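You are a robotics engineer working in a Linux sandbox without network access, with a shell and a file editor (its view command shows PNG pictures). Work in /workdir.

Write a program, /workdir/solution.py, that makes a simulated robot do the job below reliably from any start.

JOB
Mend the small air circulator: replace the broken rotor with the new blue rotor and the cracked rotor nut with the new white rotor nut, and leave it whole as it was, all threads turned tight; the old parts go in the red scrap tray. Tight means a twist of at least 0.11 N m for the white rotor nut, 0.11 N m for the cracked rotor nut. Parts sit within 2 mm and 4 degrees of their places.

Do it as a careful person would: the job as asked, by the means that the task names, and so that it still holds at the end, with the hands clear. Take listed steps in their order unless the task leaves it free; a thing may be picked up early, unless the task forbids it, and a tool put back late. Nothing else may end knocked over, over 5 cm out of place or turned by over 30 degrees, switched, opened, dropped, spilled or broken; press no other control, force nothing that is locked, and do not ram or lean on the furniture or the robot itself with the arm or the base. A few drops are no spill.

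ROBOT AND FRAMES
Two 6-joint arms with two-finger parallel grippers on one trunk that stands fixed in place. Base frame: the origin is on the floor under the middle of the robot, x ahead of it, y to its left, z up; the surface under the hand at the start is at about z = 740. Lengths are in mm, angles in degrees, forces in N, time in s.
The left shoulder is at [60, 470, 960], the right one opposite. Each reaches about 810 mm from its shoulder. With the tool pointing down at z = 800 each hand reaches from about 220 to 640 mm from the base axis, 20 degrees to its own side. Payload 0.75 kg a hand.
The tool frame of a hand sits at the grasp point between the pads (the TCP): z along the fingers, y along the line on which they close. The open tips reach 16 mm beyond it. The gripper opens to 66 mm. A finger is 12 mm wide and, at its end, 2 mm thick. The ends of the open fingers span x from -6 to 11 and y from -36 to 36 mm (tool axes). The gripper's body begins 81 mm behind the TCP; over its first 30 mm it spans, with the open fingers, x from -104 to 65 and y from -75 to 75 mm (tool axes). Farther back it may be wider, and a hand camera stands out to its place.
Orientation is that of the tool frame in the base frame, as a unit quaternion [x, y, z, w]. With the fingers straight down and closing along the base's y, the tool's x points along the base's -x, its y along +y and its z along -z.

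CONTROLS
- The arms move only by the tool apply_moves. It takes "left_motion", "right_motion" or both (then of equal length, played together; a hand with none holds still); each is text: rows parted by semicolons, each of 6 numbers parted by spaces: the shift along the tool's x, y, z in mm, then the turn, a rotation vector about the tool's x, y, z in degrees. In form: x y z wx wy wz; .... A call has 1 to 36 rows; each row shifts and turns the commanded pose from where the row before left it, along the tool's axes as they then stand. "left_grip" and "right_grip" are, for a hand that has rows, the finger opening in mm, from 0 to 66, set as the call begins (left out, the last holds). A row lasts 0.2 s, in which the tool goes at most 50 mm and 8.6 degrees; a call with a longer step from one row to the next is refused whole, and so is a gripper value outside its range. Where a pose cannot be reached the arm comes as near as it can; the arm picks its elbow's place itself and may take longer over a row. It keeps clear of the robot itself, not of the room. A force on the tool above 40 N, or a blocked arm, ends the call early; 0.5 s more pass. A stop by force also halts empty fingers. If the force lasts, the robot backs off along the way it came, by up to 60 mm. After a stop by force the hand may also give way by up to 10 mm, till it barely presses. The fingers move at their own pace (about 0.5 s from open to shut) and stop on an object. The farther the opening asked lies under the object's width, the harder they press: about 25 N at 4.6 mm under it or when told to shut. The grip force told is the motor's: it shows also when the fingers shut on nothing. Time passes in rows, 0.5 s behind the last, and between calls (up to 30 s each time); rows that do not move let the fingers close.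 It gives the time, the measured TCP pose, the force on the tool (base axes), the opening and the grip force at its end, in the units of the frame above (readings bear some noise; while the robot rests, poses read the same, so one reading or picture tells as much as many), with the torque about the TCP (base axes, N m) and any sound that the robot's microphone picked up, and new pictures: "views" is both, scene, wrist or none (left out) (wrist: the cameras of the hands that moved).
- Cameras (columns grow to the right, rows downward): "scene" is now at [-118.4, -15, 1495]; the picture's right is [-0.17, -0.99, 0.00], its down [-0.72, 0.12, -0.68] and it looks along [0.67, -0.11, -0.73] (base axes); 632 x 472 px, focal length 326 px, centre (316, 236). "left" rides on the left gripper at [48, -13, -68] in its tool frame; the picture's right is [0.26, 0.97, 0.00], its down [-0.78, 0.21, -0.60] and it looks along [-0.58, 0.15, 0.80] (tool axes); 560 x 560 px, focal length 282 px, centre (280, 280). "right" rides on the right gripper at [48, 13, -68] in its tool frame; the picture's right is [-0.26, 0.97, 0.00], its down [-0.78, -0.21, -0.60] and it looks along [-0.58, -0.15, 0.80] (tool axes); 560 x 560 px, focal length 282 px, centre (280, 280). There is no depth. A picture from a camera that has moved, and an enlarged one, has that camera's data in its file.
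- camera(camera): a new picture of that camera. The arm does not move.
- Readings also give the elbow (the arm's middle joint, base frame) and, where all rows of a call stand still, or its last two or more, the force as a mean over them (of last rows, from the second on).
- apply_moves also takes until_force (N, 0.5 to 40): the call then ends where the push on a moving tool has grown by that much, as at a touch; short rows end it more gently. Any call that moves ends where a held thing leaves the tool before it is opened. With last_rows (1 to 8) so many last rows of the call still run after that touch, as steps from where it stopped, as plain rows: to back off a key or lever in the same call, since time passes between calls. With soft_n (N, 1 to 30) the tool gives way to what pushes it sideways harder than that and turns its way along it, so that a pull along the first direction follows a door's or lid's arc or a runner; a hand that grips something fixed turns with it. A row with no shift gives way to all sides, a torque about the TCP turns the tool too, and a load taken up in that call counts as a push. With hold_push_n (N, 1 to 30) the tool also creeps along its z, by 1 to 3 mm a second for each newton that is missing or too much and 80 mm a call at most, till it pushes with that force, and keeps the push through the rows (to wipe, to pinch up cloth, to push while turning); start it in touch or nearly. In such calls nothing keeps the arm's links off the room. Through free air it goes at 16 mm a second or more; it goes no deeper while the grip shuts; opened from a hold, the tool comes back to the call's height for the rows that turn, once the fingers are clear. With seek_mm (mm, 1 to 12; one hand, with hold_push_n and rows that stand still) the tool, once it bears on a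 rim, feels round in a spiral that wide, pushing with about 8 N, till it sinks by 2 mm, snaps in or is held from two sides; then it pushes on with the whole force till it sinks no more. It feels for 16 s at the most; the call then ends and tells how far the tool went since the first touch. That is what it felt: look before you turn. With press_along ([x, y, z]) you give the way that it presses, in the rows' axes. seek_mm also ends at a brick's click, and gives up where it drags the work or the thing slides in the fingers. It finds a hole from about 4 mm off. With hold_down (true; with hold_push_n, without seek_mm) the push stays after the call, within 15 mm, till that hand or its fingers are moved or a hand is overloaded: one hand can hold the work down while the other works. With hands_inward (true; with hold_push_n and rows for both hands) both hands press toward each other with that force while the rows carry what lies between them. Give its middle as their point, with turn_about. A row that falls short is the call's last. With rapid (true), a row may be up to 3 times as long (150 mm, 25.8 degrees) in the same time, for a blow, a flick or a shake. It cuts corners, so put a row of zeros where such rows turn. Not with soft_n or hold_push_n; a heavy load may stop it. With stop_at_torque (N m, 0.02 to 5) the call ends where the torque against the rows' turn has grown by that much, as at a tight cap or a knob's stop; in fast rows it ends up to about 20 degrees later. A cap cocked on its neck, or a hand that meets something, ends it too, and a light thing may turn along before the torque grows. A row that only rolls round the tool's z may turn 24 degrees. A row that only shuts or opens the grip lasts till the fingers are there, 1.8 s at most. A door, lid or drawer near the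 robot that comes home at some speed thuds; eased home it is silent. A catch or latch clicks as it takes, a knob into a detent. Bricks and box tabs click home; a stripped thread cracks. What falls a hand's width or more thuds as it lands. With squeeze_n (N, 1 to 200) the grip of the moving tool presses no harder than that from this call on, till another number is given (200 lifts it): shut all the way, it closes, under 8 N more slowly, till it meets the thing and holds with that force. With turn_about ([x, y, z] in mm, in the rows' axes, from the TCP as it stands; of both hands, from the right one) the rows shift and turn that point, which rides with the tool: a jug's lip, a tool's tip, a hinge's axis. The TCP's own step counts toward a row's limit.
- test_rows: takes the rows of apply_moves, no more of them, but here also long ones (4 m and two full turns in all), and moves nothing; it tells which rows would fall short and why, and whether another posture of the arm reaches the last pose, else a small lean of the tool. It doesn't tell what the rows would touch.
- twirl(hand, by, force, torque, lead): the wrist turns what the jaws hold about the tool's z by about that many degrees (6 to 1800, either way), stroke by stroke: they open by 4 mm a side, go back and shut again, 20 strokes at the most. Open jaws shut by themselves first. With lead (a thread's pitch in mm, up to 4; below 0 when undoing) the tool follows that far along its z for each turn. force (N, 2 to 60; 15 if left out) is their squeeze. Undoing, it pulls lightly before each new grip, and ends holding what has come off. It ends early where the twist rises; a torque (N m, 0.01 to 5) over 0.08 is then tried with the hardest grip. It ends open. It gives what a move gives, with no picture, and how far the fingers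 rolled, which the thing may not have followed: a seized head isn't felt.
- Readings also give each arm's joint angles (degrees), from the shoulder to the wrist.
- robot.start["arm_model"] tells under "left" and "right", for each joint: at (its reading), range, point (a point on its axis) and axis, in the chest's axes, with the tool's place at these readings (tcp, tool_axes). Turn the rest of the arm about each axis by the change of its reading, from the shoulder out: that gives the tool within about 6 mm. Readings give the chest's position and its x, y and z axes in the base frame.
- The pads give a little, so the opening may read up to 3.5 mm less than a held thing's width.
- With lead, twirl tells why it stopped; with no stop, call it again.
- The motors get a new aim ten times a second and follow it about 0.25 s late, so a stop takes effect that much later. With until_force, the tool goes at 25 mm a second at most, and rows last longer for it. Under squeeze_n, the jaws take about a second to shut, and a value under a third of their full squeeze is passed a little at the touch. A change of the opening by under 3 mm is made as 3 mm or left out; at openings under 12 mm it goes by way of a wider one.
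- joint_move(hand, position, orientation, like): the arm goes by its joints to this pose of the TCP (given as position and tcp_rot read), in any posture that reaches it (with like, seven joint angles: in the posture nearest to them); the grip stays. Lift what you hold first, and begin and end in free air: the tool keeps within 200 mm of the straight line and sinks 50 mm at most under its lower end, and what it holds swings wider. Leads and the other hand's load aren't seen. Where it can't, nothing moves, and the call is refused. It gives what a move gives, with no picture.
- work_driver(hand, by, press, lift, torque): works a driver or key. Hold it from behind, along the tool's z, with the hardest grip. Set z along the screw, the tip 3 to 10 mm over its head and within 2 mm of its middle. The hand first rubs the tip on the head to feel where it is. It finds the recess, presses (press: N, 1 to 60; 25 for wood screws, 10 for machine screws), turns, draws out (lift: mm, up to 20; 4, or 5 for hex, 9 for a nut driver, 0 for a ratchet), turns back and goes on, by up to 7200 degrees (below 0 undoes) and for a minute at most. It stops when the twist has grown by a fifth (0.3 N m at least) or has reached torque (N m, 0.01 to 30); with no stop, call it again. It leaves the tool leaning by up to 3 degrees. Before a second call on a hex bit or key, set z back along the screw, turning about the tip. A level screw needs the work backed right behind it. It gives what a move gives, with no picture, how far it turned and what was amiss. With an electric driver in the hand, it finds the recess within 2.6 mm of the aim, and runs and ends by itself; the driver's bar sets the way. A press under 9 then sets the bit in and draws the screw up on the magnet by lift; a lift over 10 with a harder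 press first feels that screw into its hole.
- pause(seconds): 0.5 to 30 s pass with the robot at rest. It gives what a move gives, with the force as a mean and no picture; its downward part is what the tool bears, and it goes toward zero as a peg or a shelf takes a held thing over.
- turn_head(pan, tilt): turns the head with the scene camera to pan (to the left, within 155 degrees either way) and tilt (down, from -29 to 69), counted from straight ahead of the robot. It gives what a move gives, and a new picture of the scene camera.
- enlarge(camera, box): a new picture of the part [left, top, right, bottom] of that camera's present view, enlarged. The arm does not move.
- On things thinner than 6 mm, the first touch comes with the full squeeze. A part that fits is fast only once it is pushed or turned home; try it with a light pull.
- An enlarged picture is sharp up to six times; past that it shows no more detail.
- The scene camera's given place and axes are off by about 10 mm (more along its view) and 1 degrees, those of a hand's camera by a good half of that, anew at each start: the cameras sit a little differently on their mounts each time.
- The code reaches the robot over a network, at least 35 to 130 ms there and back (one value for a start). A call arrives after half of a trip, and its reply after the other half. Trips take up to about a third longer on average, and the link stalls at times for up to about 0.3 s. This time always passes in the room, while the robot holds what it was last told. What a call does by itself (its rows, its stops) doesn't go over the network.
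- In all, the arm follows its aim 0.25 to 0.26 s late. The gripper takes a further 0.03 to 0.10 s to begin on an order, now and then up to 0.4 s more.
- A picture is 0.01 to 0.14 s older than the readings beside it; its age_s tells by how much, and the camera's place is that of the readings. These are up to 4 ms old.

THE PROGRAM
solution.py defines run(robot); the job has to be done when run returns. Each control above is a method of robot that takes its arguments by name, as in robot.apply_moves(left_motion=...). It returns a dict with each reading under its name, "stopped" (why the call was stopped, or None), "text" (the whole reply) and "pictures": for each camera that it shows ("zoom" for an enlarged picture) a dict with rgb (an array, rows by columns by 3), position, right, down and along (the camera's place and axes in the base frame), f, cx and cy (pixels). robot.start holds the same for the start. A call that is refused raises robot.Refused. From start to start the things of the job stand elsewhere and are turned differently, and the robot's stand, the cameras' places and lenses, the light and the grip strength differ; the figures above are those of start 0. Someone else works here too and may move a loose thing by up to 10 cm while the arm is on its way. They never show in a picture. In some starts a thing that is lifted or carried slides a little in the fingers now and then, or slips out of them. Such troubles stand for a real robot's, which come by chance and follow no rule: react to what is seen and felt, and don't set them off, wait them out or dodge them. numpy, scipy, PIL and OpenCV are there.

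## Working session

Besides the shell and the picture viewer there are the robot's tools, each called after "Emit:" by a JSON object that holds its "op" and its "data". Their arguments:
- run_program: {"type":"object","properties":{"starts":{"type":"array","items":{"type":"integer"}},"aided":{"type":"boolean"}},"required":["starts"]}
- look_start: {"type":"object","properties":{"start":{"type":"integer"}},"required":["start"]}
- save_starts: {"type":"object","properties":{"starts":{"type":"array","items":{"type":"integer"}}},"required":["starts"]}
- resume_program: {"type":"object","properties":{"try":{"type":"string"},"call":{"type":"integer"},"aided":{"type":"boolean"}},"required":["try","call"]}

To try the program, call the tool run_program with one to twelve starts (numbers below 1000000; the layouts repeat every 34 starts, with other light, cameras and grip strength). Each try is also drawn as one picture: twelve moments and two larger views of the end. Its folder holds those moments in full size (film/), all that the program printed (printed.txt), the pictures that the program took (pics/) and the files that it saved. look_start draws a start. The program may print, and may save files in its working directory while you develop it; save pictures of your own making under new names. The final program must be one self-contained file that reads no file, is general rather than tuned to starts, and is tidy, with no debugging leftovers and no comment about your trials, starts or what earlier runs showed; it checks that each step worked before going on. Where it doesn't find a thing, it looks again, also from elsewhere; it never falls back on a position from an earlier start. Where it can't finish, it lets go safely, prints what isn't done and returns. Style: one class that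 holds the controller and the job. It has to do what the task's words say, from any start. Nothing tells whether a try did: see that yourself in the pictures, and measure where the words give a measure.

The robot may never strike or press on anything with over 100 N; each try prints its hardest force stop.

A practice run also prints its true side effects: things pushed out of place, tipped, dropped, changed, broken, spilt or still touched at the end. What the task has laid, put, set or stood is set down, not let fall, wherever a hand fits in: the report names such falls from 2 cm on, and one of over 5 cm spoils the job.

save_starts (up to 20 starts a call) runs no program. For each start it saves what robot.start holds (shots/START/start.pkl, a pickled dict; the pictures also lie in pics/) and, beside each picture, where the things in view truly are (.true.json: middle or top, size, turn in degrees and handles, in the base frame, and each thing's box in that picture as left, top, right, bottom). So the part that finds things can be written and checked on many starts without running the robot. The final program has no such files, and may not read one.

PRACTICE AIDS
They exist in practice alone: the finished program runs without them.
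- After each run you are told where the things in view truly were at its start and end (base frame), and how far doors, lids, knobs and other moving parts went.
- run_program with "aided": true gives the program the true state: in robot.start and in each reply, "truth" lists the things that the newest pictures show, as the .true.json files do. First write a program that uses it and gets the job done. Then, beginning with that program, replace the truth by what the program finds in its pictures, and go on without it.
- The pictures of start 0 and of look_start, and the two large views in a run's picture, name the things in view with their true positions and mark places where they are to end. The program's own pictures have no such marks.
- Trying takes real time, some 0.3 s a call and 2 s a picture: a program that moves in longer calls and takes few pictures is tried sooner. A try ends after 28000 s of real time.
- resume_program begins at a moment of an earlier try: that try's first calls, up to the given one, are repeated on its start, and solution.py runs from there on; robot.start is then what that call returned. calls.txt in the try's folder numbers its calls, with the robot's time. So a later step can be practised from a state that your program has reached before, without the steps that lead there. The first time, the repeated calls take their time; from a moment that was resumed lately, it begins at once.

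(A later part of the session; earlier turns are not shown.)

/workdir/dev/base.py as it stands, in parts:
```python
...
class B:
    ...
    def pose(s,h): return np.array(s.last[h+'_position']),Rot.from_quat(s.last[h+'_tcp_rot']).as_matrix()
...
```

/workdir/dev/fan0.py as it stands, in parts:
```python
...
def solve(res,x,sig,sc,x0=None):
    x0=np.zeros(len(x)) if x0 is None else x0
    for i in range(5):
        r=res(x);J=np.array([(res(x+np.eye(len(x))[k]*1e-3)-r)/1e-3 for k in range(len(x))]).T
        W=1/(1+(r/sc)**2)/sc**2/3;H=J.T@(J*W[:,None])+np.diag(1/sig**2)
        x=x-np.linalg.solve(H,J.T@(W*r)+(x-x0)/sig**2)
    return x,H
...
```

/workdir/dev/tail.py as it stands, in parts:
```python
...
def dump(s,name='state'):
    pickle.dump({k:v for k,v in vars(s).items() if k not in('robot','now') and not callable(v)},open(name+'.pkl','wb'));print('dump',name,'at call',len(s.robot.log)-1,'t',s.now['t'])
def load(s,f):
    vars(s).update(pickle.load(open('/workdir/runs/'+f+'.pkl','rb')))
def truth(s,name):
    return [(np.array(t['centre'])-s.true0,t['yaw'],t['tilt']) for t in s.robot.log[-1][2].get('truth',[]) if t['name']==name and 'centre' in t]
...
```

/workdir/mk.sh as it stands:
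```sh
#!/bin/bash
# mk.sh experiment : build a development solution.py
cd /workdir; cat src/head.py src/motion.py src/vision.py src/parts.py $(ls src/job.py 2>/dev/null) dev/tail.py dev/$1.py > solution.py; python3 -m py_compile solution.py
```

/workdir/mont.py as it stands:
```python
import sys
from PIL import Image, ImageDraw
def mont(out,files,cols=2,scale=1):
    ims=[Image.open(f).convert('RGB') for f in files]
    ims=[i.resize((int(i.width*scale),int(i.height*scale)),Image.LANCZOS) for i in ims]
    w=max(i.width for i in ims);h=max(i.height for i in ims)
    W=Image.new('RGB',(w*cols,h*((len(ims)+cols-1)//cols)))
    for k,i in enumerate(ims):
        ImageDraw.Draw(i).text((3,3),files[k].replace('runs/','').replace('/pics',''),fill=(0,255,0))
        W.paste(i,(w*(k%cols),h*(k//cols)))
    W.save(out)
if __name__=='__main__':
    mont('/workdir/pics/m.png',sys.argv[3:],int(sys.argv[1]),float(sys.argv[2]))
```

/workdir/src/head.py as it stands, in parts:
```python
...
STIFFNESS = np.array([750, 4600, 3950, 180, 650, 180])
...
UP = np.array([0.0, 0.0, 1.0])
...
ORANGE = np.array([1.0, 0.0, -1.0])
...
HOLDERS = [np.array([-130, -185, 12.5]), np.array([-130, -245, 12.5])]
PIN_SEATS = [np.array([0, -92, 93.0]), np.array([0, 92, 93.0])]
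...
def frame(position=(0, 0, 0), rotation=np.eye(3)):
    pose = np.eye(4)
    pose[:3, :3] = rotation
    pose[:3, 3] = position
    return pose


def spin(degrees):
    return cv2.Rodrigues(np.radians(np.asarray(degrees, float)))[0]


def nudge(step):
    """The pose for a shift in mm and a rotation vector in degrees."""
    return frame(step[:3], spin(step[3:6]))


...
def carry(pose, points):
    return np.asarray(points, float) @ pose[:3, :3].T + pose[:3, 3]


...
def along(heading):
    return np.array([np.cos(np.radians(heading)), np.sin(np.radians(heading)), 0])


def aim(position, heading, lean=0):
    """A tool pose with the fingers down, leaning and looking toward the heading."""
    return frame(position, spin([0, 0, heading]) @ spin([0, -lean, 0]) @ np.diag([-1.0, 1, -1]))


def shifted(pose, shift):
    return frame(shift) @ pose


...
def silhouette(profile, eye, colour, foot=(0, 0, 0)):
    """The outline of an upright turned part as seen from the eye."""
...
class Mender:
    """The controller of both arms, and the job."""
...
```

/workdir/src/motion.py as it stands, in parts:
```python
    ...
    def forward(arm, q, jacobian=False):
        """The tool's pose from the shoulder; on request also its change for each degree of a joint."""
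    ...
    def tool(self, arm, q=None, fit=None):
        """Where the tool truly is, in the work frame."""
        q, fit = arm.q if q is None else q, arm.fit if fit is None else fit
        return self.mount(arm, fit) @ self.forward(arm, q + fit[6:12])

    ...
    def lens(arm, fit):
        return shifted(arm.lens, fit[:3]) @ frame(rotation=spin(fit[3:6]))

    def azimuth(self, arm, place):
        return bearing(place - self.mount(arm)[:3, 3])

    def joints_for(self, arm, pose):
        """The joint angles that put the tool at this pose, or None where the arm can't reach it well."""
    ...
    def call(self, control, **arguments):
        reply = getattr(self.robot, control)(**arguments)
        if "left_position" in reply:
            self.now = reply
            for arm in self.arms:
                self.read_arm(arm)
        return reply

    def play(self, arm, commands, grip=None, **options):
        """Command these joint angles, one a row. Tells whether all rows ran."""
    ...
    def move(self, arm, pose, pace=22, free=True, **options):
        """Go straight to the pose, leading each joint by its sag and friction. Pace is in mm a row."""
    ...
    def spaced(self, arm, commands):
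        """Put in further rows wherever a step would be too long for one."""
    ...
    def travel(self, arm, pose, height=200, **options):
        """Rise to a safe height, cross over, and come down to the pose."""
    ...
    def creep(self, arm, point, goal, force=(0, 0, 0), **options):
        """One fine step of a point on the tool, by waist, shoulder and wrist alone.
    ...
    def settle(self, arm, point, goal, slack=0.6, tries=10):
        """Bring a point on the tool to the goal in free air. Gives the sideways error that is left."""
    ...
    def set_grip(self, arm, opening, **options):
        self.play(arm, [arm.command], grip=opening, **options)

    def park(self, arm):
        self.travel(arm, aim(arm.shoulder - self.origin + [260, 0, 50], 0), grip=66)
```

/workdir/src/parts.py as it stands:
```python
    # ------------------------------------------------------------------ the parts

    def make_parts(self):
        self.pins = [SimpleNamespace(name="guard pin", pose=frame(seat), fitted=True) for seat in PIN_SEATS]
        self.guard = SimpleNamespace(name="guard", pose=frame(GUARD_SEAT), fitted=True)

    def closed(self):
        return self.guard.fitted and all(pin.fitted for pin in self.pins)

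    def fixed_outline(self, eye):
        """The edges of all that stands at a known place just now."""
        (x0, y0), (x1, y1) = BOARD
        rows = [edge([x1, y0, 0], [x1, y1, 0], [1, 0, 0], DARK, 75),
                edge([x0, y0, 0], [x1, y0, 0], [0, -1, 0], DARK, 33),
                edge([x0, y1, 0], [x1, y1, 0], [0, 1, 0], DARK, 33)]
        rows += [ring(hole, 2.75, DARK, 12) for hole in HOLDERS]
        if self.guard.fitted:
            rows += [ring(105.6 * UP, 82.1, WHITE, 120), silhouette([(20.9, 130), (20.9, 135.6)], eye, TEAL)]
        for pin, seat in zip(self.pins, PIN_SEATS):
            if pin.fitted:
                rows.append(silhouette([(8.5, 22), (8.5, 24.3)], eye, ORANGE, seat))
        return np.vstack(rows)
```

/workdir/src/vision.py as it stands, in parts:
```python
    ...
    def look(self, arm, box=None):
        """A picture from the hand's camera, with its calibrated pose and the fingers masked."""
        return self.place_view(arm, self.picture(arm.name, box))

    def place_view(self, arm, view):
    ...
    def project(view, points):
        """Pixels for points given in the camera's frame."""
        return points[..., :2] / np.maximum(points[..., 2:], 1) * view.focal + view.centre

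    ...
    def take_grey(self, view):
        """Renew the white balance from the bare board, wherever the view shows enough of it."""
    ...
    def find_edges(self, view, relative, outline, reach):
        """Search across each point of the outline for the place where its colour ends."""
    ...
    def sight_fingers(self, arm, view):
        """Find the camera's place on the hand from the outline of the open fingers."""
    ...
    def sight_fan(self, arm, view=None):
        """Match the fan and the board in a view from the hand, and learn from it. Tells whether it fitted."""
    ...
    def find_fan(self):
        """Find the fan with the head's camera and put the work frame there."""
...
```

```bash
cd /workdir && cat >> dev/tail.py <<'EOF'
def show(r): return None if r is None else (r.hits,round(float(r.share),2),round(float(r.odds),1),getattr(r,'used',False))
def zoom(s,a,place,half=70,tag=None):
    v=SimpleNamespace(focal=281.5,centre=np.array([280,280]));u=s.project(v,carry(inv(s.tool(a)@s.lens(a,a.fit)),place))
    u=np.clip(u,half,560-half);return snap(s,a,tag,[u[0]-half,u[1]-half,u[0]+half,u[1]+half])
def snap(s,a,tag,box=None):
    v=s.look(a,box);v.tool=s.tool(a);v.gap=arm_gap=a.gap
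    if tag:
        cv2.imwrite('v_'+tag+'.png',np.clip(v.image*s.greys[a.name],0,255)[...,::-1].astype(np.uint8));pickle.dump({k:x for k,x in vars(v).items() if k!='image'}|{'grey':s.greys[a.name]},open('v_'+tag+'.pkl','wb'))
    return v
def st(s,a,p=np.zeros(3)):
    return '%d pt %s lag %s F %s M %s gap %.1f/%.0f'%(len(s.robot.log)-1,carry(s.tool(a),p),a.command-a.q-a.sag,np.array(s.now[a.name+'_wrist_force']),np.array(s.now[a.name+'_ft_torque']),a.gap,s.now[a.name+'_finger_force'])
def holding(p,point,heading,lean):
    return aim(p,heading,lean)@frame(-np.array(point,float))
EOF
cat > dev/x2.py <<'EOF'
def main(s):
    load(s,'010_start0/state');s.true0=np.array([470,-235,749]);a=s.right
    P=PIN_SEATS[0]+21*UP;G=np.array([1,0,7.])
    for k,(hd,lean) in enumerate([(0,35),(90,40),(90,15)]):
        s.travel(a,holding(P+35*UP+(k<2)*10*along(hd),G,hd,lean),height=180,grip=66);print(show(s.sight_fan(a)));zoom(s,a,P-8*UP,55,'pin%d'%k)
    s.move(a,holding(P+14*UP,G,90,15),grip=34);print(st(s,a,G))
    s.move(a,holding(P,G,90,15));print(st(s,a,G))
    for i in range(3): s.creep(a,G,P);print(st(s,a,G))
    zoom(s,a,P,90,'g0')
    s.set_grip(a,0);print(st(s,a,G));zoom(s,a,P,90,'g1');dump(s,'g')
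    for f in (2,5,8,11,14,17,20,24,28):
        s.creep(a,G,carry(s.tool(a),G)*[0,0,1]+P*[1,1,0]+UP,force=f*UP);print(f,st(s,a,G))
        if carry(s.tool(a),G)[2]>P[2]+7: break
    zoom(s,a,P,90,'g2');print(truth(s,'guard pin'),truth(s,'small fan body'))
    s.move(a,holding(P+40*UP,G,90,15),free=False);print(st(s,a,G));zoom(s,a,carry(s.tool(a),G)-8*UP,70,'g3');print(truth(s,'guard pin'),truth(s,'small fan body'))
    zoom(s,a,P-12*UP,55,'g4')
    s.travel(a,holding(HOLDERS[0]+50*UP,G,40,15),height=160);zoom(s,a,carry(s.tool(a),G)-12*UP,70,'g5');print(truth(s,'guard pin'))
    dump(s)
EOF
./mk.sh x2
```

```text
(no output)
```

Emit:
{"op": "resume_program", "data": {"try": "runs/010_start0", "call": 45, "aided": true}}

```text
start 0: the program ran to its end; ended at 149 s after 34 calls; force stops 1, the hardest at 60 N; side effects: sf body was pushed out of place; sf body is still touched; sf guard is still touched; picture: runs/011_start0/film.png
truly, at the start (base frame, mm): blue rotor middle [520.0, -61.0, 763.0], turned -90.0 degrees; front guard middle [470.0, -235.0, 864.0], turned -90.0 degrees; white rotor nut middle [326.0, -233.0, 758.0], turned 18.0 degrees; guard pin middle [470.0, -143.0, 854.0], turned -90.0 degrees; guard pin middle [470.0, -327.0, 854.0], turned -90.0 degrees; broken rotor middle [463.0, -238.0, 835.0], turned -90.0 degrees; cracked rotor nut middle [470.0, -235.0, 858.0], turned -90.0 degrees; red scrap tray top [450.0, 119.0, 753.0], turned -90.0 degrees; small fan body middle [470.0, -235.0, 804.0], turned -90.0 degrees; red scrap tray middle [450.0, 119.0, 760.0], turned -90.0 degrees; fan parts board middle [450.0, -170.0, 750.0], turned -90.0 degrees
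truly, at the end (base frame, mm): blue rotor middle [520.0, -61.0, 763.0], turned -90.0 degrees; front guard middle [403.0, -369.0, 870.0], turned -138.0 degrees; white rotor nut middle [326.0, -233.0, 758.0], turned 18.0 degrees; guard pin middle [469.0, -308.0, 851.0], turned -138.0 degrees; guard pin middle [334.0, -431.0, 870.0], turned -138.0 degrees; broken rotor middle [392.0, -368.0, 841.0], turned -138.0 degrees; cracked rotor nut middle [402.0, -369.0, 864.0], turned -138.0 degrees; red scrap tray top [450.0, 119.0, 753.0], turned -90.0 degrees; small fan body middle [397.0, -372.0, 810.0], turned -138.0 degrees; fan parts board middle [450.0, -170.0, 750.0], turned -90.0 degrees; red scrap tray middle [450.0, 119.0, 760.0], turned -90.0 degrees; small air circulator leaflet middle [754.0, -249.0, 873.0], turned -91.0 degrees
```

```bash
cd /workdir && cat runs/011*/out.txt | sed 's/  */ /g'; python3 mont.py 5 0.7 runs/011*/v_*.png
```

```text
(110, 0.72, 4.3, True)
(150, 0.46, 6.0, False)
(162, 0.54, 4.2, True)
16 pt [ -0.18 -91.81 126.74] lag [ 0.18 0.47 0.58 0.22 -0.21 -0.05] F [-2.3 -0.6 0.6] M [ 0.03 -0.02 0. ] gap 34.0/0
17 pt [ 1.47 -91.95 114.76] lag [-0.23 0.62 0.5 0.02 0.39 -0.14] F [0.7 0.4 1.4] M [-0.07 0.03 -0.02] gap 34.0/0
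18 pt [ 0.2 -92.85 113.34] lag [0.14 0.4 0.08 0.04 0.06 0.04] F [-2.3 -0.6 0.1] M [0.03 0.08 0.02] gap 34.0/0
19 pt [ -0.11 -92.66 113.24] lag [ 0.26 -0.55 -0.02 0.19 0.03 -0.05] F [-0.5 0.3 -1.7] M [-0.01 -0.04 -0.03] gap 34.0/0
20 pt [ -0.1 -92.45 113.34] lag [ 0.39 -0.64 -0.03 -0.21 -0.05 0.09] F [ 0.4 0.5 -2.1] M [ 0. 0.02 -0.05] gap 34.0/0
22 pt [ 0.21 -92.56 113.44] lag [ 0.37 -0.64 0.01 -0.1 -0.03 0.17] F [ 0. -0.3 -0.3] M [0.02 0.27 0.03] gap 22.8/25
dump g at call 23 t 138.7
2 24 pt [ 0.21 -92.56 113.44] lag [ 0.32 -0.87 -0.14 0.48 0.11 0. ] F [ 2. -0.6 -0.5] M [-0.13 0.2 0.11] gap 22.8/24
5 25 pt [ 0.21 -92.44 113.55] lag [ 0.38 -1.13 -0.38 1.01 0.14 0.01] F [ 0.2 -2.2 -2.4] M [-0.12 -0.16 0.1 ] gap 22.8/25
8 26 pt [ 1.15 -90.65 116.38] lag [ 0.53 -1.23 -0.46 0.86 0.02 0.36] F [ 0.5 -1.9 -3.9] M [-0.2 0.09 0.2 ] gap 22.9/25
11 27 pt [ 1.05 -87.78 120.94] lag [-0.02 -1.39 -0.67 0.9 0.06 0.27] F [-1.2 -0.4 -7. ] M [-0.15 0.03 0.21] gap 22.9/25
14 28 pt [ 1.27 -81.69 129.25] lag [-0.36 -1.47 -0.72 0.94 -0.03 0.21] F [-2.8 0.1 -6.8] M [-0.11 0.03 0.23] gap 22.9/25
[(array([ 6., 103., 102.]), -91.0, 6), (array([ 2., -80., 121.]), -91.0, 6)] [(array([ 1., 6., 61.]), -91.0, 6)]
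30 pt [ -2.25 -87.91 145.44] lag [-0.31 -1.63 -0.66 -0.23 0.42 0.3 ] F [ 0.5 1.7 -10.3] M [ 0.02 -0.15 -0.01] gap 22.8/25
[(array([-5., 93., 96.]), -89.0, 12), (array([ -2., -87., 136.]), -89.0, 12)] [(array([-4., -8., 67.]), -89.0, 12)]
 STOP 34 apply_moves stopped in row 5 (right hand): the force on the tool passed its limit at 60 N (the readings are from after the stop); the commanded pose is now the measured one
Traceback (most recent call last):
 File "solution.py", line 629, in run
 try: main(Mender(r))
 ~~~~^^^^^^^^^^^
 File "solution.py", line 661, in main
 s.travel(a,holding(HOLDERS[0]+50*UP,G,40,15),height=160);zoom(s,a,carry(s.tool(a),G)-12*UP,70,'g5');print(truth(s,'guard pin'))
 ~~~~~~~~^^^^^^^^^^^^^^^^^^^^^^^^^^^^^^^^^^^^^^^^^^^^^^^^
 File "solution.py", line 306, in travel
 raise Setback("the %s arm was stopped on its way" % arm.name)
<run_path>.Setback: the right arm was stopped on its way
real time 88 cpu 1
```

View /workdir/pics/m.png

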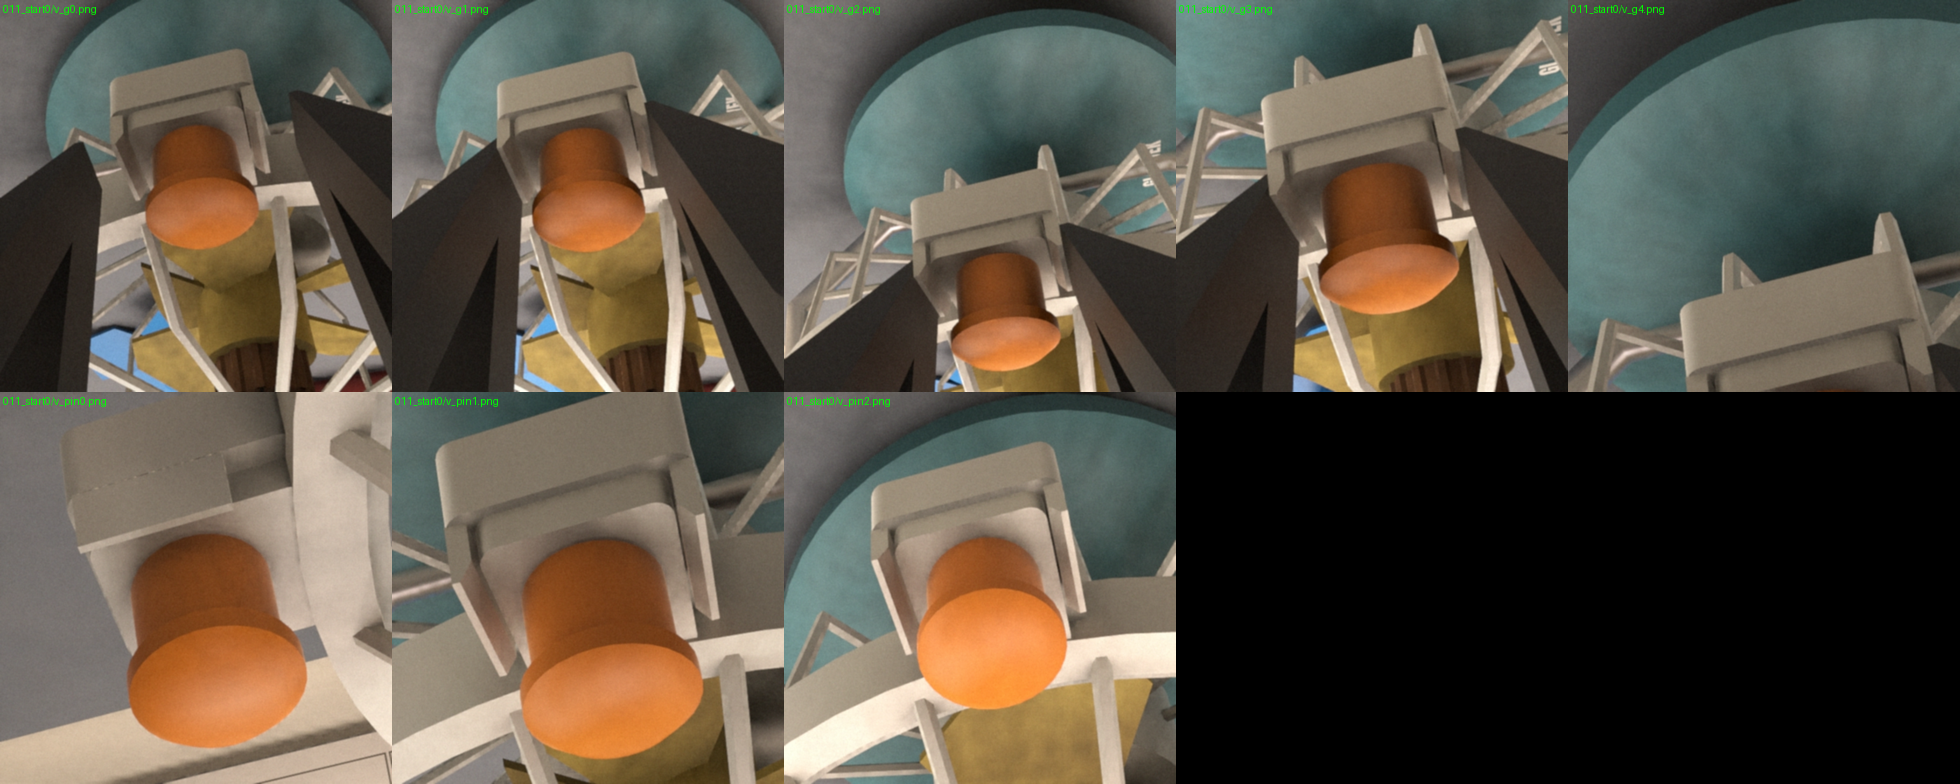

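```bash
cd /workdir && cat > dev/geo.py <<'EOF'
import pickle,sys
src=''.join(open('/workdir/src/'+f+'.py').read() for f in ('head','motion','vision','parts'))
exec(src)
np.set_printoptions(precision=2,suppress=True,linewidth=200)
from scipy.optimize import least_squares
M=Mender.__new__(Mender)
def V(run,tag):
    d=pickle.load(open(f'/workdir/runs/{run}/v_{tag}.pkl','rb'));v=SimpleNamespace(**d)
    v.bgr=cv2.imread(f'/workdir/runs/{run}/v_{tag}.png');v.image=(v.bgr[...,::-1]/v.grey).astype(np.float32);return v
def draw(v,P,pose=np.eye(4),col=(0,255,0),im=None):
    im=v.bgr.copy() if im is None else im
    for u in M.project(v,carry(inv(v.pose)@pose,np.asarray(P)[:,:3])):
        if abs(u).max()<3000: cv2.circle(im,(int(u[0]),int(u[1])),1,col,-1)
    return im
def tri(*obs):
    f=least_squares(lambda p:np.concatenate([M.project(v,carry(inv(v.pose),p))-u for v,u in obs]),obs[0][0].pose[:3,3]+obs[0][0].pose[:3,2]*100);return f.x,np.abs(f.fun).max().round(1)
def onplane(v,u,k,val):
    d=v.pose[:3,:3]@np.r_[(np.array(u)-v.centre)/v.focal,1];p=v.pose[:3,3];return p+d*(val-p[k])/d[k]
def sheet(ims,cols,sc=1):
    ims=[cv2.resize(i,(int(560*sc),int(560*sc)),interpolation=cv2.INTER_AREA) for i in ims];ims+=[0*ims[0]]*(-len(ims)%cols)
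    cv2.imwrite('/workdir/pics/m.png',np.vstack([np.hstack(ims[i:i+cols]) for i in range(0,len(ims),cols)]))
def fitshape(vs,shape,g,sg,poses=None,free=[.3,.3,.3,.01,.01,.01],reaches=(14,10,7,5,3,3)):
    """fit shape parameters g (shape(g,eye)->outline) and a small nudge for each view"""
    g0=np.array(g,float);n=len(g0);x=np.r_[g0,np.zeros(6*len(vs))];x0=x.copy();sig=np.r_[sg,np.tile(free,len(vs))];poses=poses or [np.eye(4)]*len(vs)
    for reach in reaches:
        H=np.diag(sig**-2);b=(x-x0)/sig**2;st=[]
        for i,(v,P) in enumerate(zip(vs,poses)):
            k=np.r_[np.arange(n),n+6*i+np.arange(6)];rel=inv(v.pose)@P;y=x[k];R=rel@nudge(y[n:]);eye=inv(R)[:3,3];o=shape(y[:n],eye)
            f,nn,vis,good=M.find_edges(v,R,o,reach);u=M.project(v,carry(R,o[good,:3]));r=((u-f[good])*nn[good]).sum(1);J=[]
            for j in range(n+6):
                z=y.copy();z[j]+=.02;o2=shape(z[:n],eye) if j<n else o;u2=M.project(v,carry(rel@nudge(z[n:]),o2[:,:3]))
                m=norm(o2[None,:,:3]-o[good,None,:3],axis=2).argmin(1);d=((u2[m]-u)*nn[good]).sum(1)/.02
                J.append(np.where(norm(o2[m,:3]-o[good,:3],axis=1)<.3,d,0))
            J=np.array(J).T;w=1/(max(.7,reach/4)**2+r**2)/2;H[np.ix_(k,k)]+=J.T@(J*w[:,None]);b[k]+=J.T@(w*r);st.append((good.sum(),(abs(r)<1.5).sum()))
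        x=x-np.linalg.solve(H,b)
    print('g',x[:n],'sd',np.sqrt(np.diag(inv(H)))[:n],np.array(st).T);return x[:n],[P@nudge(x[n+6*i:n+6*i+6]) for i,P in enumerate(poses)]
EOF
cat > dev/g1.py <<'EOF'
exec(open('/workdir/dev/geo.py').read())
vs=[V('011_start0',t) for t in ('pin0','pin1','pin2','g0')]
def shape(g,eye): return silhouette([(g[0],g[1]),(g[0],g[2]),(g[3],g[2]+.01),(g[3],g[4]),(g[5],g[6])],eye,ORANGE)
g,P=fitshape(vs,shape,[7,9,21,8.5,24,4,25],[1,2,2,.5,1,2,.3],[frame(PIN_SEATS[0])]*4)
print([p[:3,3] for p in P])
sheet([draw(v,shape(g,carry(inv(p),v.pose[:3,3])),p) for v,p in zip(vs,P)][:3],3)
k=560/392
a,b,c=vs[:3]
print('wall top outer +x',tri((b,np.array([706-392,513-392])*k),(c,np.array([1074-784,518-392])*k)))
print('wall top inner +x',tri((b,np.array([719-392,617-392])*k),(c,np.array([1086-784,609-392])*k)))
print('wall top -x',tri((a,np.array([79,552-392])*k),(b,np.array([452-392,585-392])*k),(c,np.array([876-784,559-392])*k)))
print('wall top -x inner',tri((a,np.array([233,511-392])*k),(b,np.array([500-392,675-392])*k),(c,np.array([906-784,655-392])*k)))
EOF
python3 dev/g1.py
```

```text
g [ 6.96 13.11 21.57  8.4  25.18  4.   25.  ] sd [0.02 0.21 0.21 0.02 0.19 2.   0.3 ] [[52 52 50 52]
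 [49 38 45 49]]
[array([ -0.21, -91.81,  93.34]), array([ -0.4 , -91.48,  93.11]), array([ -0.29, -92.01,  93.04]), array([ -0.4 , -91.97,  92.72])]
wall top outer +x (array([-12.08, -99.22, 107.52]), np.float64(2.2))
wall top inner +x (array([-11.63, -88.39, 109.79]), np.float64(0.2))
wall top -x (array([  8.56, -98.25, 100.86]), np.float64(109.6))
wall top -x inner (array([  9.06, -82.44,  98.71]), np.float64(89.9))
```

View /workdir/pics/m.png

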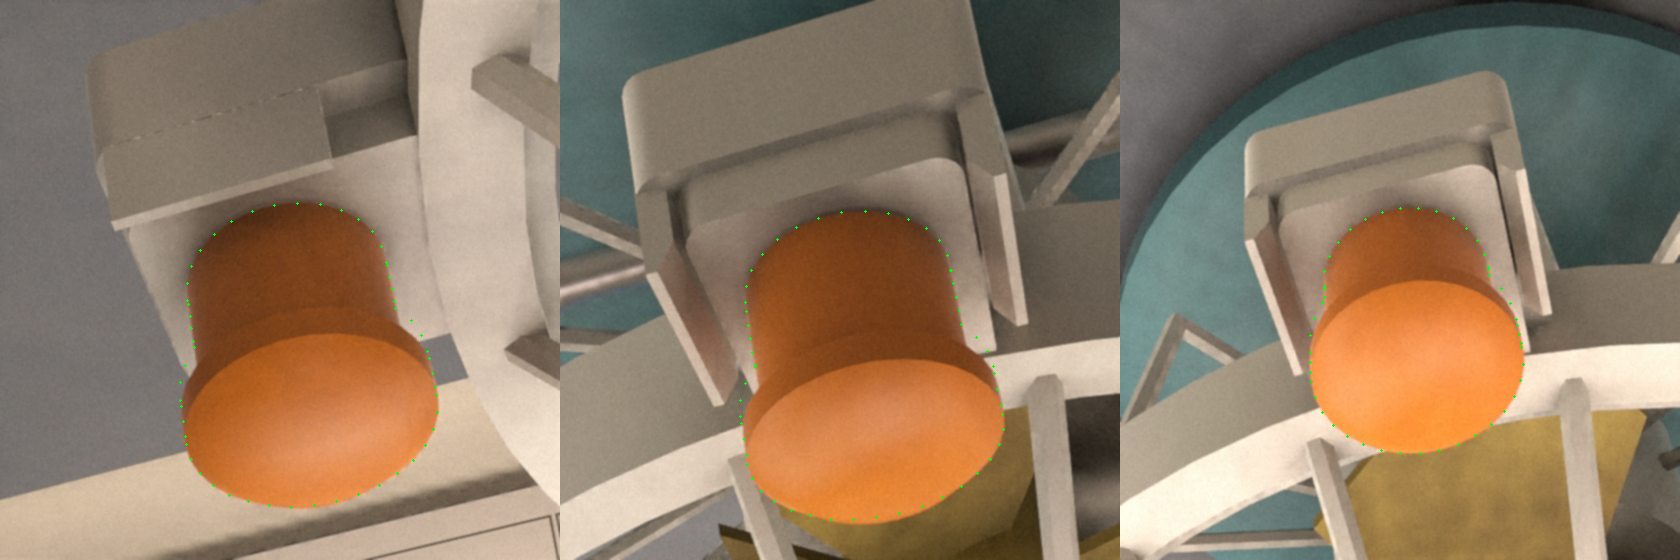

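```bash
cd /workdir && cat > dev/x2.py <<'EOF'
def main(s):
    load(s,'010_start0/state');s.true0=np.array([470,-235,749]);a=s.right
    P=PIN_SEATS[0]+23.7*UP;G=np.array([2,0,9.5]);hd,lean=0,15
    s.travel(a,holding(P+30*UP,G,hd,lean),height=180,grip=66);print(show(s.sight_fan(a)))
    s.move(a,holding(P+14*UP,G,hd,lean),grip=28);print(st(s,a,G))
    s.move(a,holding(P,G,hd,lean));print(st(s,a,G))
    s.settle(a,G,P,.8);print(st(s,a,G))
    s.set_grip(a,0);print(st(s,a,G));zoom(s,a,P,90,'g1');dump(s,'g')
    if a.gap>19: return
    for f in (1,2,3,4,5,6,8,10):
        s.creep(a,G,carry(s.tool(a),G)*[0,0,1]+P*[1,1,0]+2*UP,force=f*UP);print(f,st(s,a,G))
        if carry(s.tool(a),G)[2]>P[2]+7: break
    zoom(s,a,P,90,'g2');print(truth(s,'guard pin'),truth(s,'small fan body'));dump(s,'h')
    if truth(s,'small fan body')[0][2]>1: return
    s.move(a,holding(P+40*UP,G,hd,lean),free=False);print(st(s,a,G));zoom(s,a,carry(s.tool(a),G)-8*UP,70,'g3');print(truth(s,'guard pin'),truth(s,'small fan body'))
    if truth(s,'small fan body')[0][2]>1: return
    s.travel(a,holding(HOLDERS[0]+50*UP,G,40,15),height=160);zoom(s,a,carry(s.tool(a),G)-12*UP,70,'g5');print(truth(s,'guard pin'))
    dump(s)
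EOF
./mk.sh x2
```

```text
(no output)
```

Emit:
{"op": "resume_program", "data": {"try": "runs/010_start0", "call": 45, "aided": true}}

```text
start 0: the program ran to its end; ended at 137 s after 26 calls; force stops 0; side effects: sf pin1 is still touched; picture: runs/012_start0/film.png
truly, at the start (base frame, mm): blue rotor middle [520.0, -61.0, 763.0], turned -90.0 degrees; front guard middle [470.0, -235.0, 864.0], turned -90.0 degrees; white rotor nut middle [326.0, -233.0, 758.0], turned 18.0 degrees; guard pin middle [470.0, -143.0, 854.0], turned -90.0 degrees; guard pin middle [470.0, -327.0, 854.0], turned -90.0 degrees; broken rotor middle [463.0, -238.0, 835.0], turned -90.0 degrees; cracked rotor nut middle [470.0, -235.0, 858.0], turned -90.0 degrees; red scrap tray top [450.0, 119.0, 753.0], turned -90.0 degrees; small fan body middle [470.0, -235.0, 804.0], turned -90.0 degrees; red scrap tray middle [450.0, 119.0, 760.0], turned -90.0 degrees; fan parts board middle [450.0, -170.0, 750.0], turned -90.0 degrees
truly, at the end (base frame, mm): blue rotor middle [520.0, -61.0, 763.0], turned -90.0 degrees; front guard middle [468.0, -239.0, 864.0], turned -92.0 degrees; white rotor nut middle [326.0, -233.0, 758.0], turned 18.0 degrees; guard pin middle [471.0, -147.0, 854.0], turned -92.0 degrees; guard pin middle [342.0, -421.0, 800.0], turned -50.0 degrees; broken rotor middle [460.0, -243.0, 835.0], turned -92.0 degrees; cracked rotor nut middle [467.0, -239.0, 858.0], turned -92.0 degrees; red scrap tray top [450.0, 119.0, 753.0], turned -90.0 degrees; small fan body middle [467.0, -239.0, 804.0], turned -92.0 degrees; fan parts board middle [450.0, -170.0, 750.0], turned -90.0 degrees; small air circulator leaflet middle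 [754.0, -249.0, 873.0], turned -91.0 degrees; red scrap tray middle [450.0, 119.0, 760.0], turned -90.0 degrees
```

```bash
cd /workdir && cat runs/012*/out.txt | sed 's/  */ /g'; python3 mont.py 4 0.8 runs/012*/v_*.png
```

```text
(95, 0.8, 0.8, True)
4 pt [ 1.03 -91.34 130.06] lag [ 0.12 0.48 0.58 -0.07 0.11 0.43] F [-0.1 0.7 2.3] M [0.01 0.06 0.05] gap 28.1/0
5 pt [ 1.29 -90.73 116.8 ] lag [-0.14 0.52 0.58 -0.31 0.23 0.71] F [0.4 0.7 2.7] M [-0.04 0.04 0.04] gap 28.1/0
10 pt [ 0.73 -91.79 116.4 ] lag [ 0.29 -0.39 0.04 -0.22 0.34 0.08] F [ 1.8 0.6 -1.9] M [-0.05 0. 0.01] gap 28.1/0
11 pt [ 0.73 -91.79 116.5 ] lag [ 0.3 -0.37 0.05 -0.25 0.33 0.22] F [1.9 0.6 0. ] M [ 0.01 0.06 -0.06] gap 15.6/25
dump g at call 12 t 121.5
1 13 pt [ 0.63 -91.79 116.5 ] lag [ 0.15 -0.93 -0.1 -0.08 0.45 -0.01] F [ 3.6 0.7 -4.1] M [ 0.1 -0.08 0.01] gap 15.6/25
2 14 pt [ -0.29 -92. 116.29] lag [ 0.06 -0.98 -0.26 -0.05 0.23 -0.12] F [ 2.3 0.9 -5. ] M [ 0.02 -0.01 0.04] gap 15.6/25
3 15 pt [ 0.84 -91.81 116.7 ] lag [-0.07 -1.14 -0.12 -0.12 0.02 0.03] F [ 3.8 0.8 -4.2] M [0.04 0.12 0.04] gap 15.6/25
4 16 pt [ 0.94 -91.81 116.7 ] lag [ 0.21 -1.25 -0.28 -0.33 0.24 0.01] F [ 3.5 1.4 -5.7] M [0.04 0.09 0. ] gap 15.6/25
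5 17 pt [ 1.48 -91.19 117.51] lag [ 0.21 -1.24 -0.38 -0.43 0.38 0.09] F [ 2.2 2. -6.9] M [ 0.04 -0.04 -0.05] gap 15.6/26
6 18 pt [ 0.63 -91.4 117.29] lag [-0. -1.5 -0.35 -0.56 -0.07 0.06] F [-0.7 0.2 -8.3] M [ 0.03 -0.05 -0.05] gap 15.6/25
8 19 pt [ 0.86 -90.61 118.6 ] lag [-0.28 -1.45 -0.6 -0.52 -0.02 0.03] F [ 0.5 1.6 -8.9] M [ 0.05 -0.04 0.02] gap 15.6/25
10 20 pt [ 1.4 -89.54 119.9 ] lag [-0.62 -1.71 -0.7 -0.31 -0.02 -0.13] F [ 1. 3.3 -10.8] M [-0.02 0.09 -0.02] gap 15.6/25
[(array([ -1., 94., 105.]), -89.0, 1), (array([ 1., -90., 109.]), -89.0, 1)] [(array([ 0., 1., 56.]), -89.0, 1)]
dump h at call 21 t 128.6
22 pt [ 0.85 -91.8 156.12] lag [-0.21 -0.72 -0.44 0.04 0.26 -0.14] F [-0.3 0.9 -3.9] M [ 0.01 -0.02 -0.06] gap 15.6/25
[(array([ 1., 88., 105.]), -92.0, 0), (array([ 0., -93., 145.]), -90.0, 5)] [(array([-3., -4., 55.]), -92.0, 0)]
[(array([ 1., 88., 105.]), -92.0, 0), (array([-128., -186., 51.]), -50.0, 5)]
dump state at call 26 t 136.8
real time 39 cpu 1
```

View /workdir/pics/m.png

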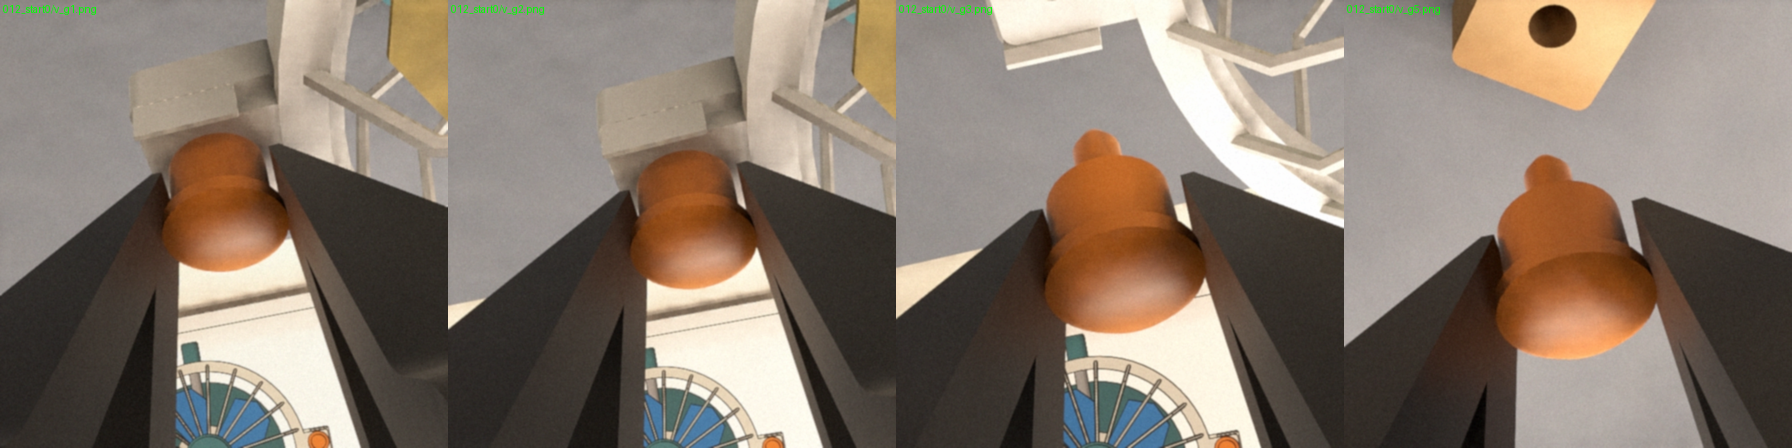

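```bash
cd /workdir && head -5 runs/012_start0/calls.txt; tail -3 runs/012_start0/calls.txt; cat >> dev/tail.py <<'EOF'
def tr(s,*names):
    s.call('camera',camera='scene');return ' | '.join(str([(p.round(1).tolist(),y,t) for p,y,t in truth(s,n)]) for n in names)
def wind(s,a,q,point,force):
    pose,J=s.forward(a,q+a.fit[6:12],True);J=J[:3]+np.radians(np.cross(J[3:].T,pose[:3,:3]@point)).T
    return np.degrees(J.T@force)/STIFFNESS
EOF
cat > dev/x3.py <<'EOF'
def main(s):
    load(s,'012_start0/g');s.true0=np.array([470,-235,749]);a=s.right
    P=PIN_SEATS[0]+23.7*UP;G=np.array([2,0,9.5]);hd,lean=0,15
    p=carry(s.tool(a),G);T0=s.tool(a)
    for f in (2,4,6):
        for turn in (25,-25,0):
            p[2]=carry(s.tool(a),G)[2]
            qs=[]
            T1=frame(p)@frame(rotation=spin([0,0,turn]))@frame(-carry(T0,G))@T0
            q1=s.joints_for(a,T1);q0=a.q
            for u in np.linspace(0,1,9)[1:]:
                q=q0+(q1-q0)*u;T=s.tool(a,q);T=shifted(T,p-carry(T,G));q=s.joints_for(a,T)
                qs.append(q+a.sag+wind(s,a,q,G,f*UP)+[0,-.5,0,0,0,0])
            s.play(a,s.spaced(a,qs));print(f,turn,st(s,a,G))
        print(tr(s,'guard pin','small fan body'))
        if carry(s.tool(a),G)[2]>P[2]+8: break
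    zoom(s,a,P,90,'g2')
EOF
./mk.sh x3
```

```text
1 0.8 s joint_move
2 6.7 s apply_moves
3 7.6 s joint_move
4 10.4 s apply_moves
5 11.6 s turn_head
69 134.8 s apply_moves
70 136.8 s apply_moves
71 136.9 s enlarge
```

Emit:
{"op": "resume_program", "data": {"try": "runs/012_start0", "call": 57, "aided": true}}

```text
start 0: the program ran to its end; ended at 143 s after 13 calls; force stops 0; side effects: sf pin1 is still touched; picture: runs/013_start0/film.png
truly, at the start (base frame, mm): blue rotor middle [520.0, -61.0, 763.0], turned -90.0 degrees; front guard middle [470.0, -235.0, 864.0], turned -90.0 degrees; white rotor nut middle [326.0, -233.0, 758.0], turned 18.0 degrees; guard pin middle [470.0, -143.0, 854.0], turned -90.0 degrees; guard pin middle [470.0, -327.0, 854.0], turned -90.0 degrees; broken rotor middle [463.0, -238.0, 835.0], turned -90.0 degrees; cracked rotor nut middle [470.0, -235.0, 858.0], turned -90.0 degrees; red scrap tray top [450.0, 119.0, 753.0], turned -90.0 degrees; small fan body middle [470.0, -235.0, 804.0], turned -90.0 degrees; red scrap tray middle [450.0, 119.0, 760.0], turned -90.0 degrees; fan parts board middle [450.0, -170.0, 750.0], turned -90.0 degrees
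truly, at the end (base frame, mm): blue rotor middle [520.0, -61.0, 763.0], turned -90.0 degrees; front guard middle [470.0, -231.0, 870.0], turned -88.0 degrees; white rotor nut middle [326.0, -233.0, 758.0], turned 18.0 degrees; guard pin middle [467.0, -140.0, 851.0], turned -88.0 degrees; guard pin middle [474.0, -323.0, 869.0], turned -84.0 degrees; broken rotor middle [464.0, -237.0, 841.0], turned -88.0 degrees; cracked rotor nut middle [470.0, -231.0, 864.0], turned -88.0 degrees; red scrap tray top [450.0, 119.0, 753.0], turned -90.0 degrees; small fan body middle [472.0, -237.0, 810.0], turned -88.0 degrees; fan parts board middle [450.0, -170.0, 750.0], turned -90.0 degrees; small air circulator leaflet middle [754.0, -249.0, 873.0], turned -91.0 degrees; red scrap tray middle [450.0, 119.0, 760.0], turned -90.0 degrees
```

```bash
cd /workdir && cat runs/013*/out.txt | sed 's/  */ /g'
```

```text
2 25 1 pt [ 2.76 -91.23 116.6 ] lag [-0.12 -0.89 0.14 0.49 0. -0.81] F [ 2.6 0.9 -4.9] M [ 0.02 -0.05 -0.04] gap 15.6/25
2 -25 2 pt [ -1.27 -91.13 119.55] lag [ 0.04 0.11 -0.73 -0.95 0.22 1.01] F [-4.2 -1.4 -3.7] M [ 0.01 0.11 -0.01] gap 15.6/25
2 0 3 pt [ 3.84 -91.22 118.2 ] lag [-0.07 -1.33 0.51 0.3 -0.2 -0.82] F [ 5.1 3.2 -4.5] M [ 0.05 0.08 -0.06] gap 15.6/25
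[([-1.0, 92.0, 105.0], -89.0, 1), ([3.0, -92.0, 107.0], -89.0, 1)] | [([1.0, 0.0, 55.0], -89.0, 1)]
4 25 5 pt [ 4.74 -90.51 118.53] lag [-0.01 -1.18 0.08 0.14 0.31 -0.05] F [ 5.7 2.4 -4.8] M [-0.06 0.11 -0.08] gap 15.6/25
4 -25 6 pt [ -0.27 -88.38 122.84] lag [-0.52 0.01 -0.87 -0.39 0.45 0.31] F [-4.6 -0.4 -5.5] M [ 0.04 -0.01 0.05] gap 15.6/25
4 0 7 pt [ 4.58 -87.87 122.72] lag [-0.32 -1.52 0.57 -0.21 -0.22 -0.27] F [ 6.2 4. -6.7] M [-0.07 0.04 -0.11] gap 15.6/24
[([-2.0, 95.0, 104.0], -88.0, 2), ([4.0, -88.0, 111.0], -88.0, 2)] | [([2.0, 2.0, 57.0], -88.0, 2)]
6 25 9 pt [ 4.95 -85.94 124.64] lag [-0.51 -1.35 0.19 0.07 0.13 -0.32] F [ 6.5 3.3 -6.8] M [-0.1 0.09 -0.05] gap 15.6/25
6 -25 10 pt [ 1.16 -88.38 131.34] lag [-0.45 -0.03 -0.76 -0.79 0.23 0.58] F [-5.3 -0.6 -5.8] M [-0.03 0. 0.06] gap 15.4/25
6 0 11 pt [ 5.15 -86.85 132.32] lag [-0.47 -1.47 0.16 -0.17 0.22 -0.33] F [ 6.2 4.2 -7.8] M [-0.07 0.06 -0.06] gap 15.4/25
[([-3.0, 95.0, 102.0], -88.0, 6), ([4.0, -88.0, 121.0], -84.0, 6)] | [([2.0, -2.0, 61.0], -88.0, 6)]
real time 54 cpu 1
```

```bash
cd /workdir && cat >> dev/tail.py <<'EOF'
def calib(s,a,views):
    az=s.azimuth(a,np.zeros(3))
    for i,(turn,back,z,lean) in enumerate(views):
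        for pull in range(0,300,10):
            T=aim(z*UP-back*along(az+turn)-pull*along(az),az+turn,lean)
            if s.joints_for(a,T) is not None: break
        s.travel(a,T,grip=66);v=s.look(a)
        if i==0: s.take_grey(v);print('fingers',show(s.sight_fingers(a,v)),a.fit[:6]);v.hidden[:]=0;s.place_view(a,v)
        print(i,show(s.sight_fan(a,v)),end=' ')
    print(a.fit)
RV=[(0,70,250,0),(0,50,200,20),(70,60,200,0),(-70,60,200,0)]
LV=[(0,170,250,5),(0,120,220,25),(40,150,200,5)]
def begin(s):
    s.true0=np.array([t['centre'] for t in s.now['truth'] if t['name']=='small fan body'][0])*[1,1,0]+[0,0,749]
    for a in s.arms: s.park(a)
    print(s.find_fan(),s.origin,s.true0)
EOF
cat > dev/x4.py <<'EOF'
def main(s):
    begin(s);a=s.right;b=s.left
    calib(s,a,RV);s.park(a);calib(s,b,LV);dump(s,'cal')
    az=s.azimuth(b,np.zeros(3));H=np.array([0,0,136.])-6*along(az);tip=np.array([6,0,16.])
    s.travel(b,holding(H+25*UP,tip,az,48),height=230,grip=0);s.move(b,holding(H+2*UP,tip,az,48))
    s.creep(b,tip,H,force=-8*UP);print(st(s,b,tip));s.creep(b,tip,H,force=-30*UP);print(st(s,b,tip))
    P=PIN_SEATS[0]+23.7*UP;G=np.array([2,0,9.5]);hd,lean=0,10
    s.travel(a,holding(P+14*UP,G,hd,lean),height=170,grip=28)
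    s.move(a,holding(P,G,hd,lean));s.settle(a,G,P,.8)
    s.set_grip(a,0);print(st(s,a,G));dump(s,'g')
    if a.gap>19: return
    for f in range(2,30,2):
        s.creep(a,G,carry(s.tool(a),G)*[0,0,1]+P*[1,1,0]+1*UP,force=f*UP);print(f,st(s,a,G))
        if carry(s.tool(a),G)[2]>P[2]+7: break
    print(tr(s,'guard pin','small fan body'))
EOF
./mk.sh x4
```

```text
(no output)
```

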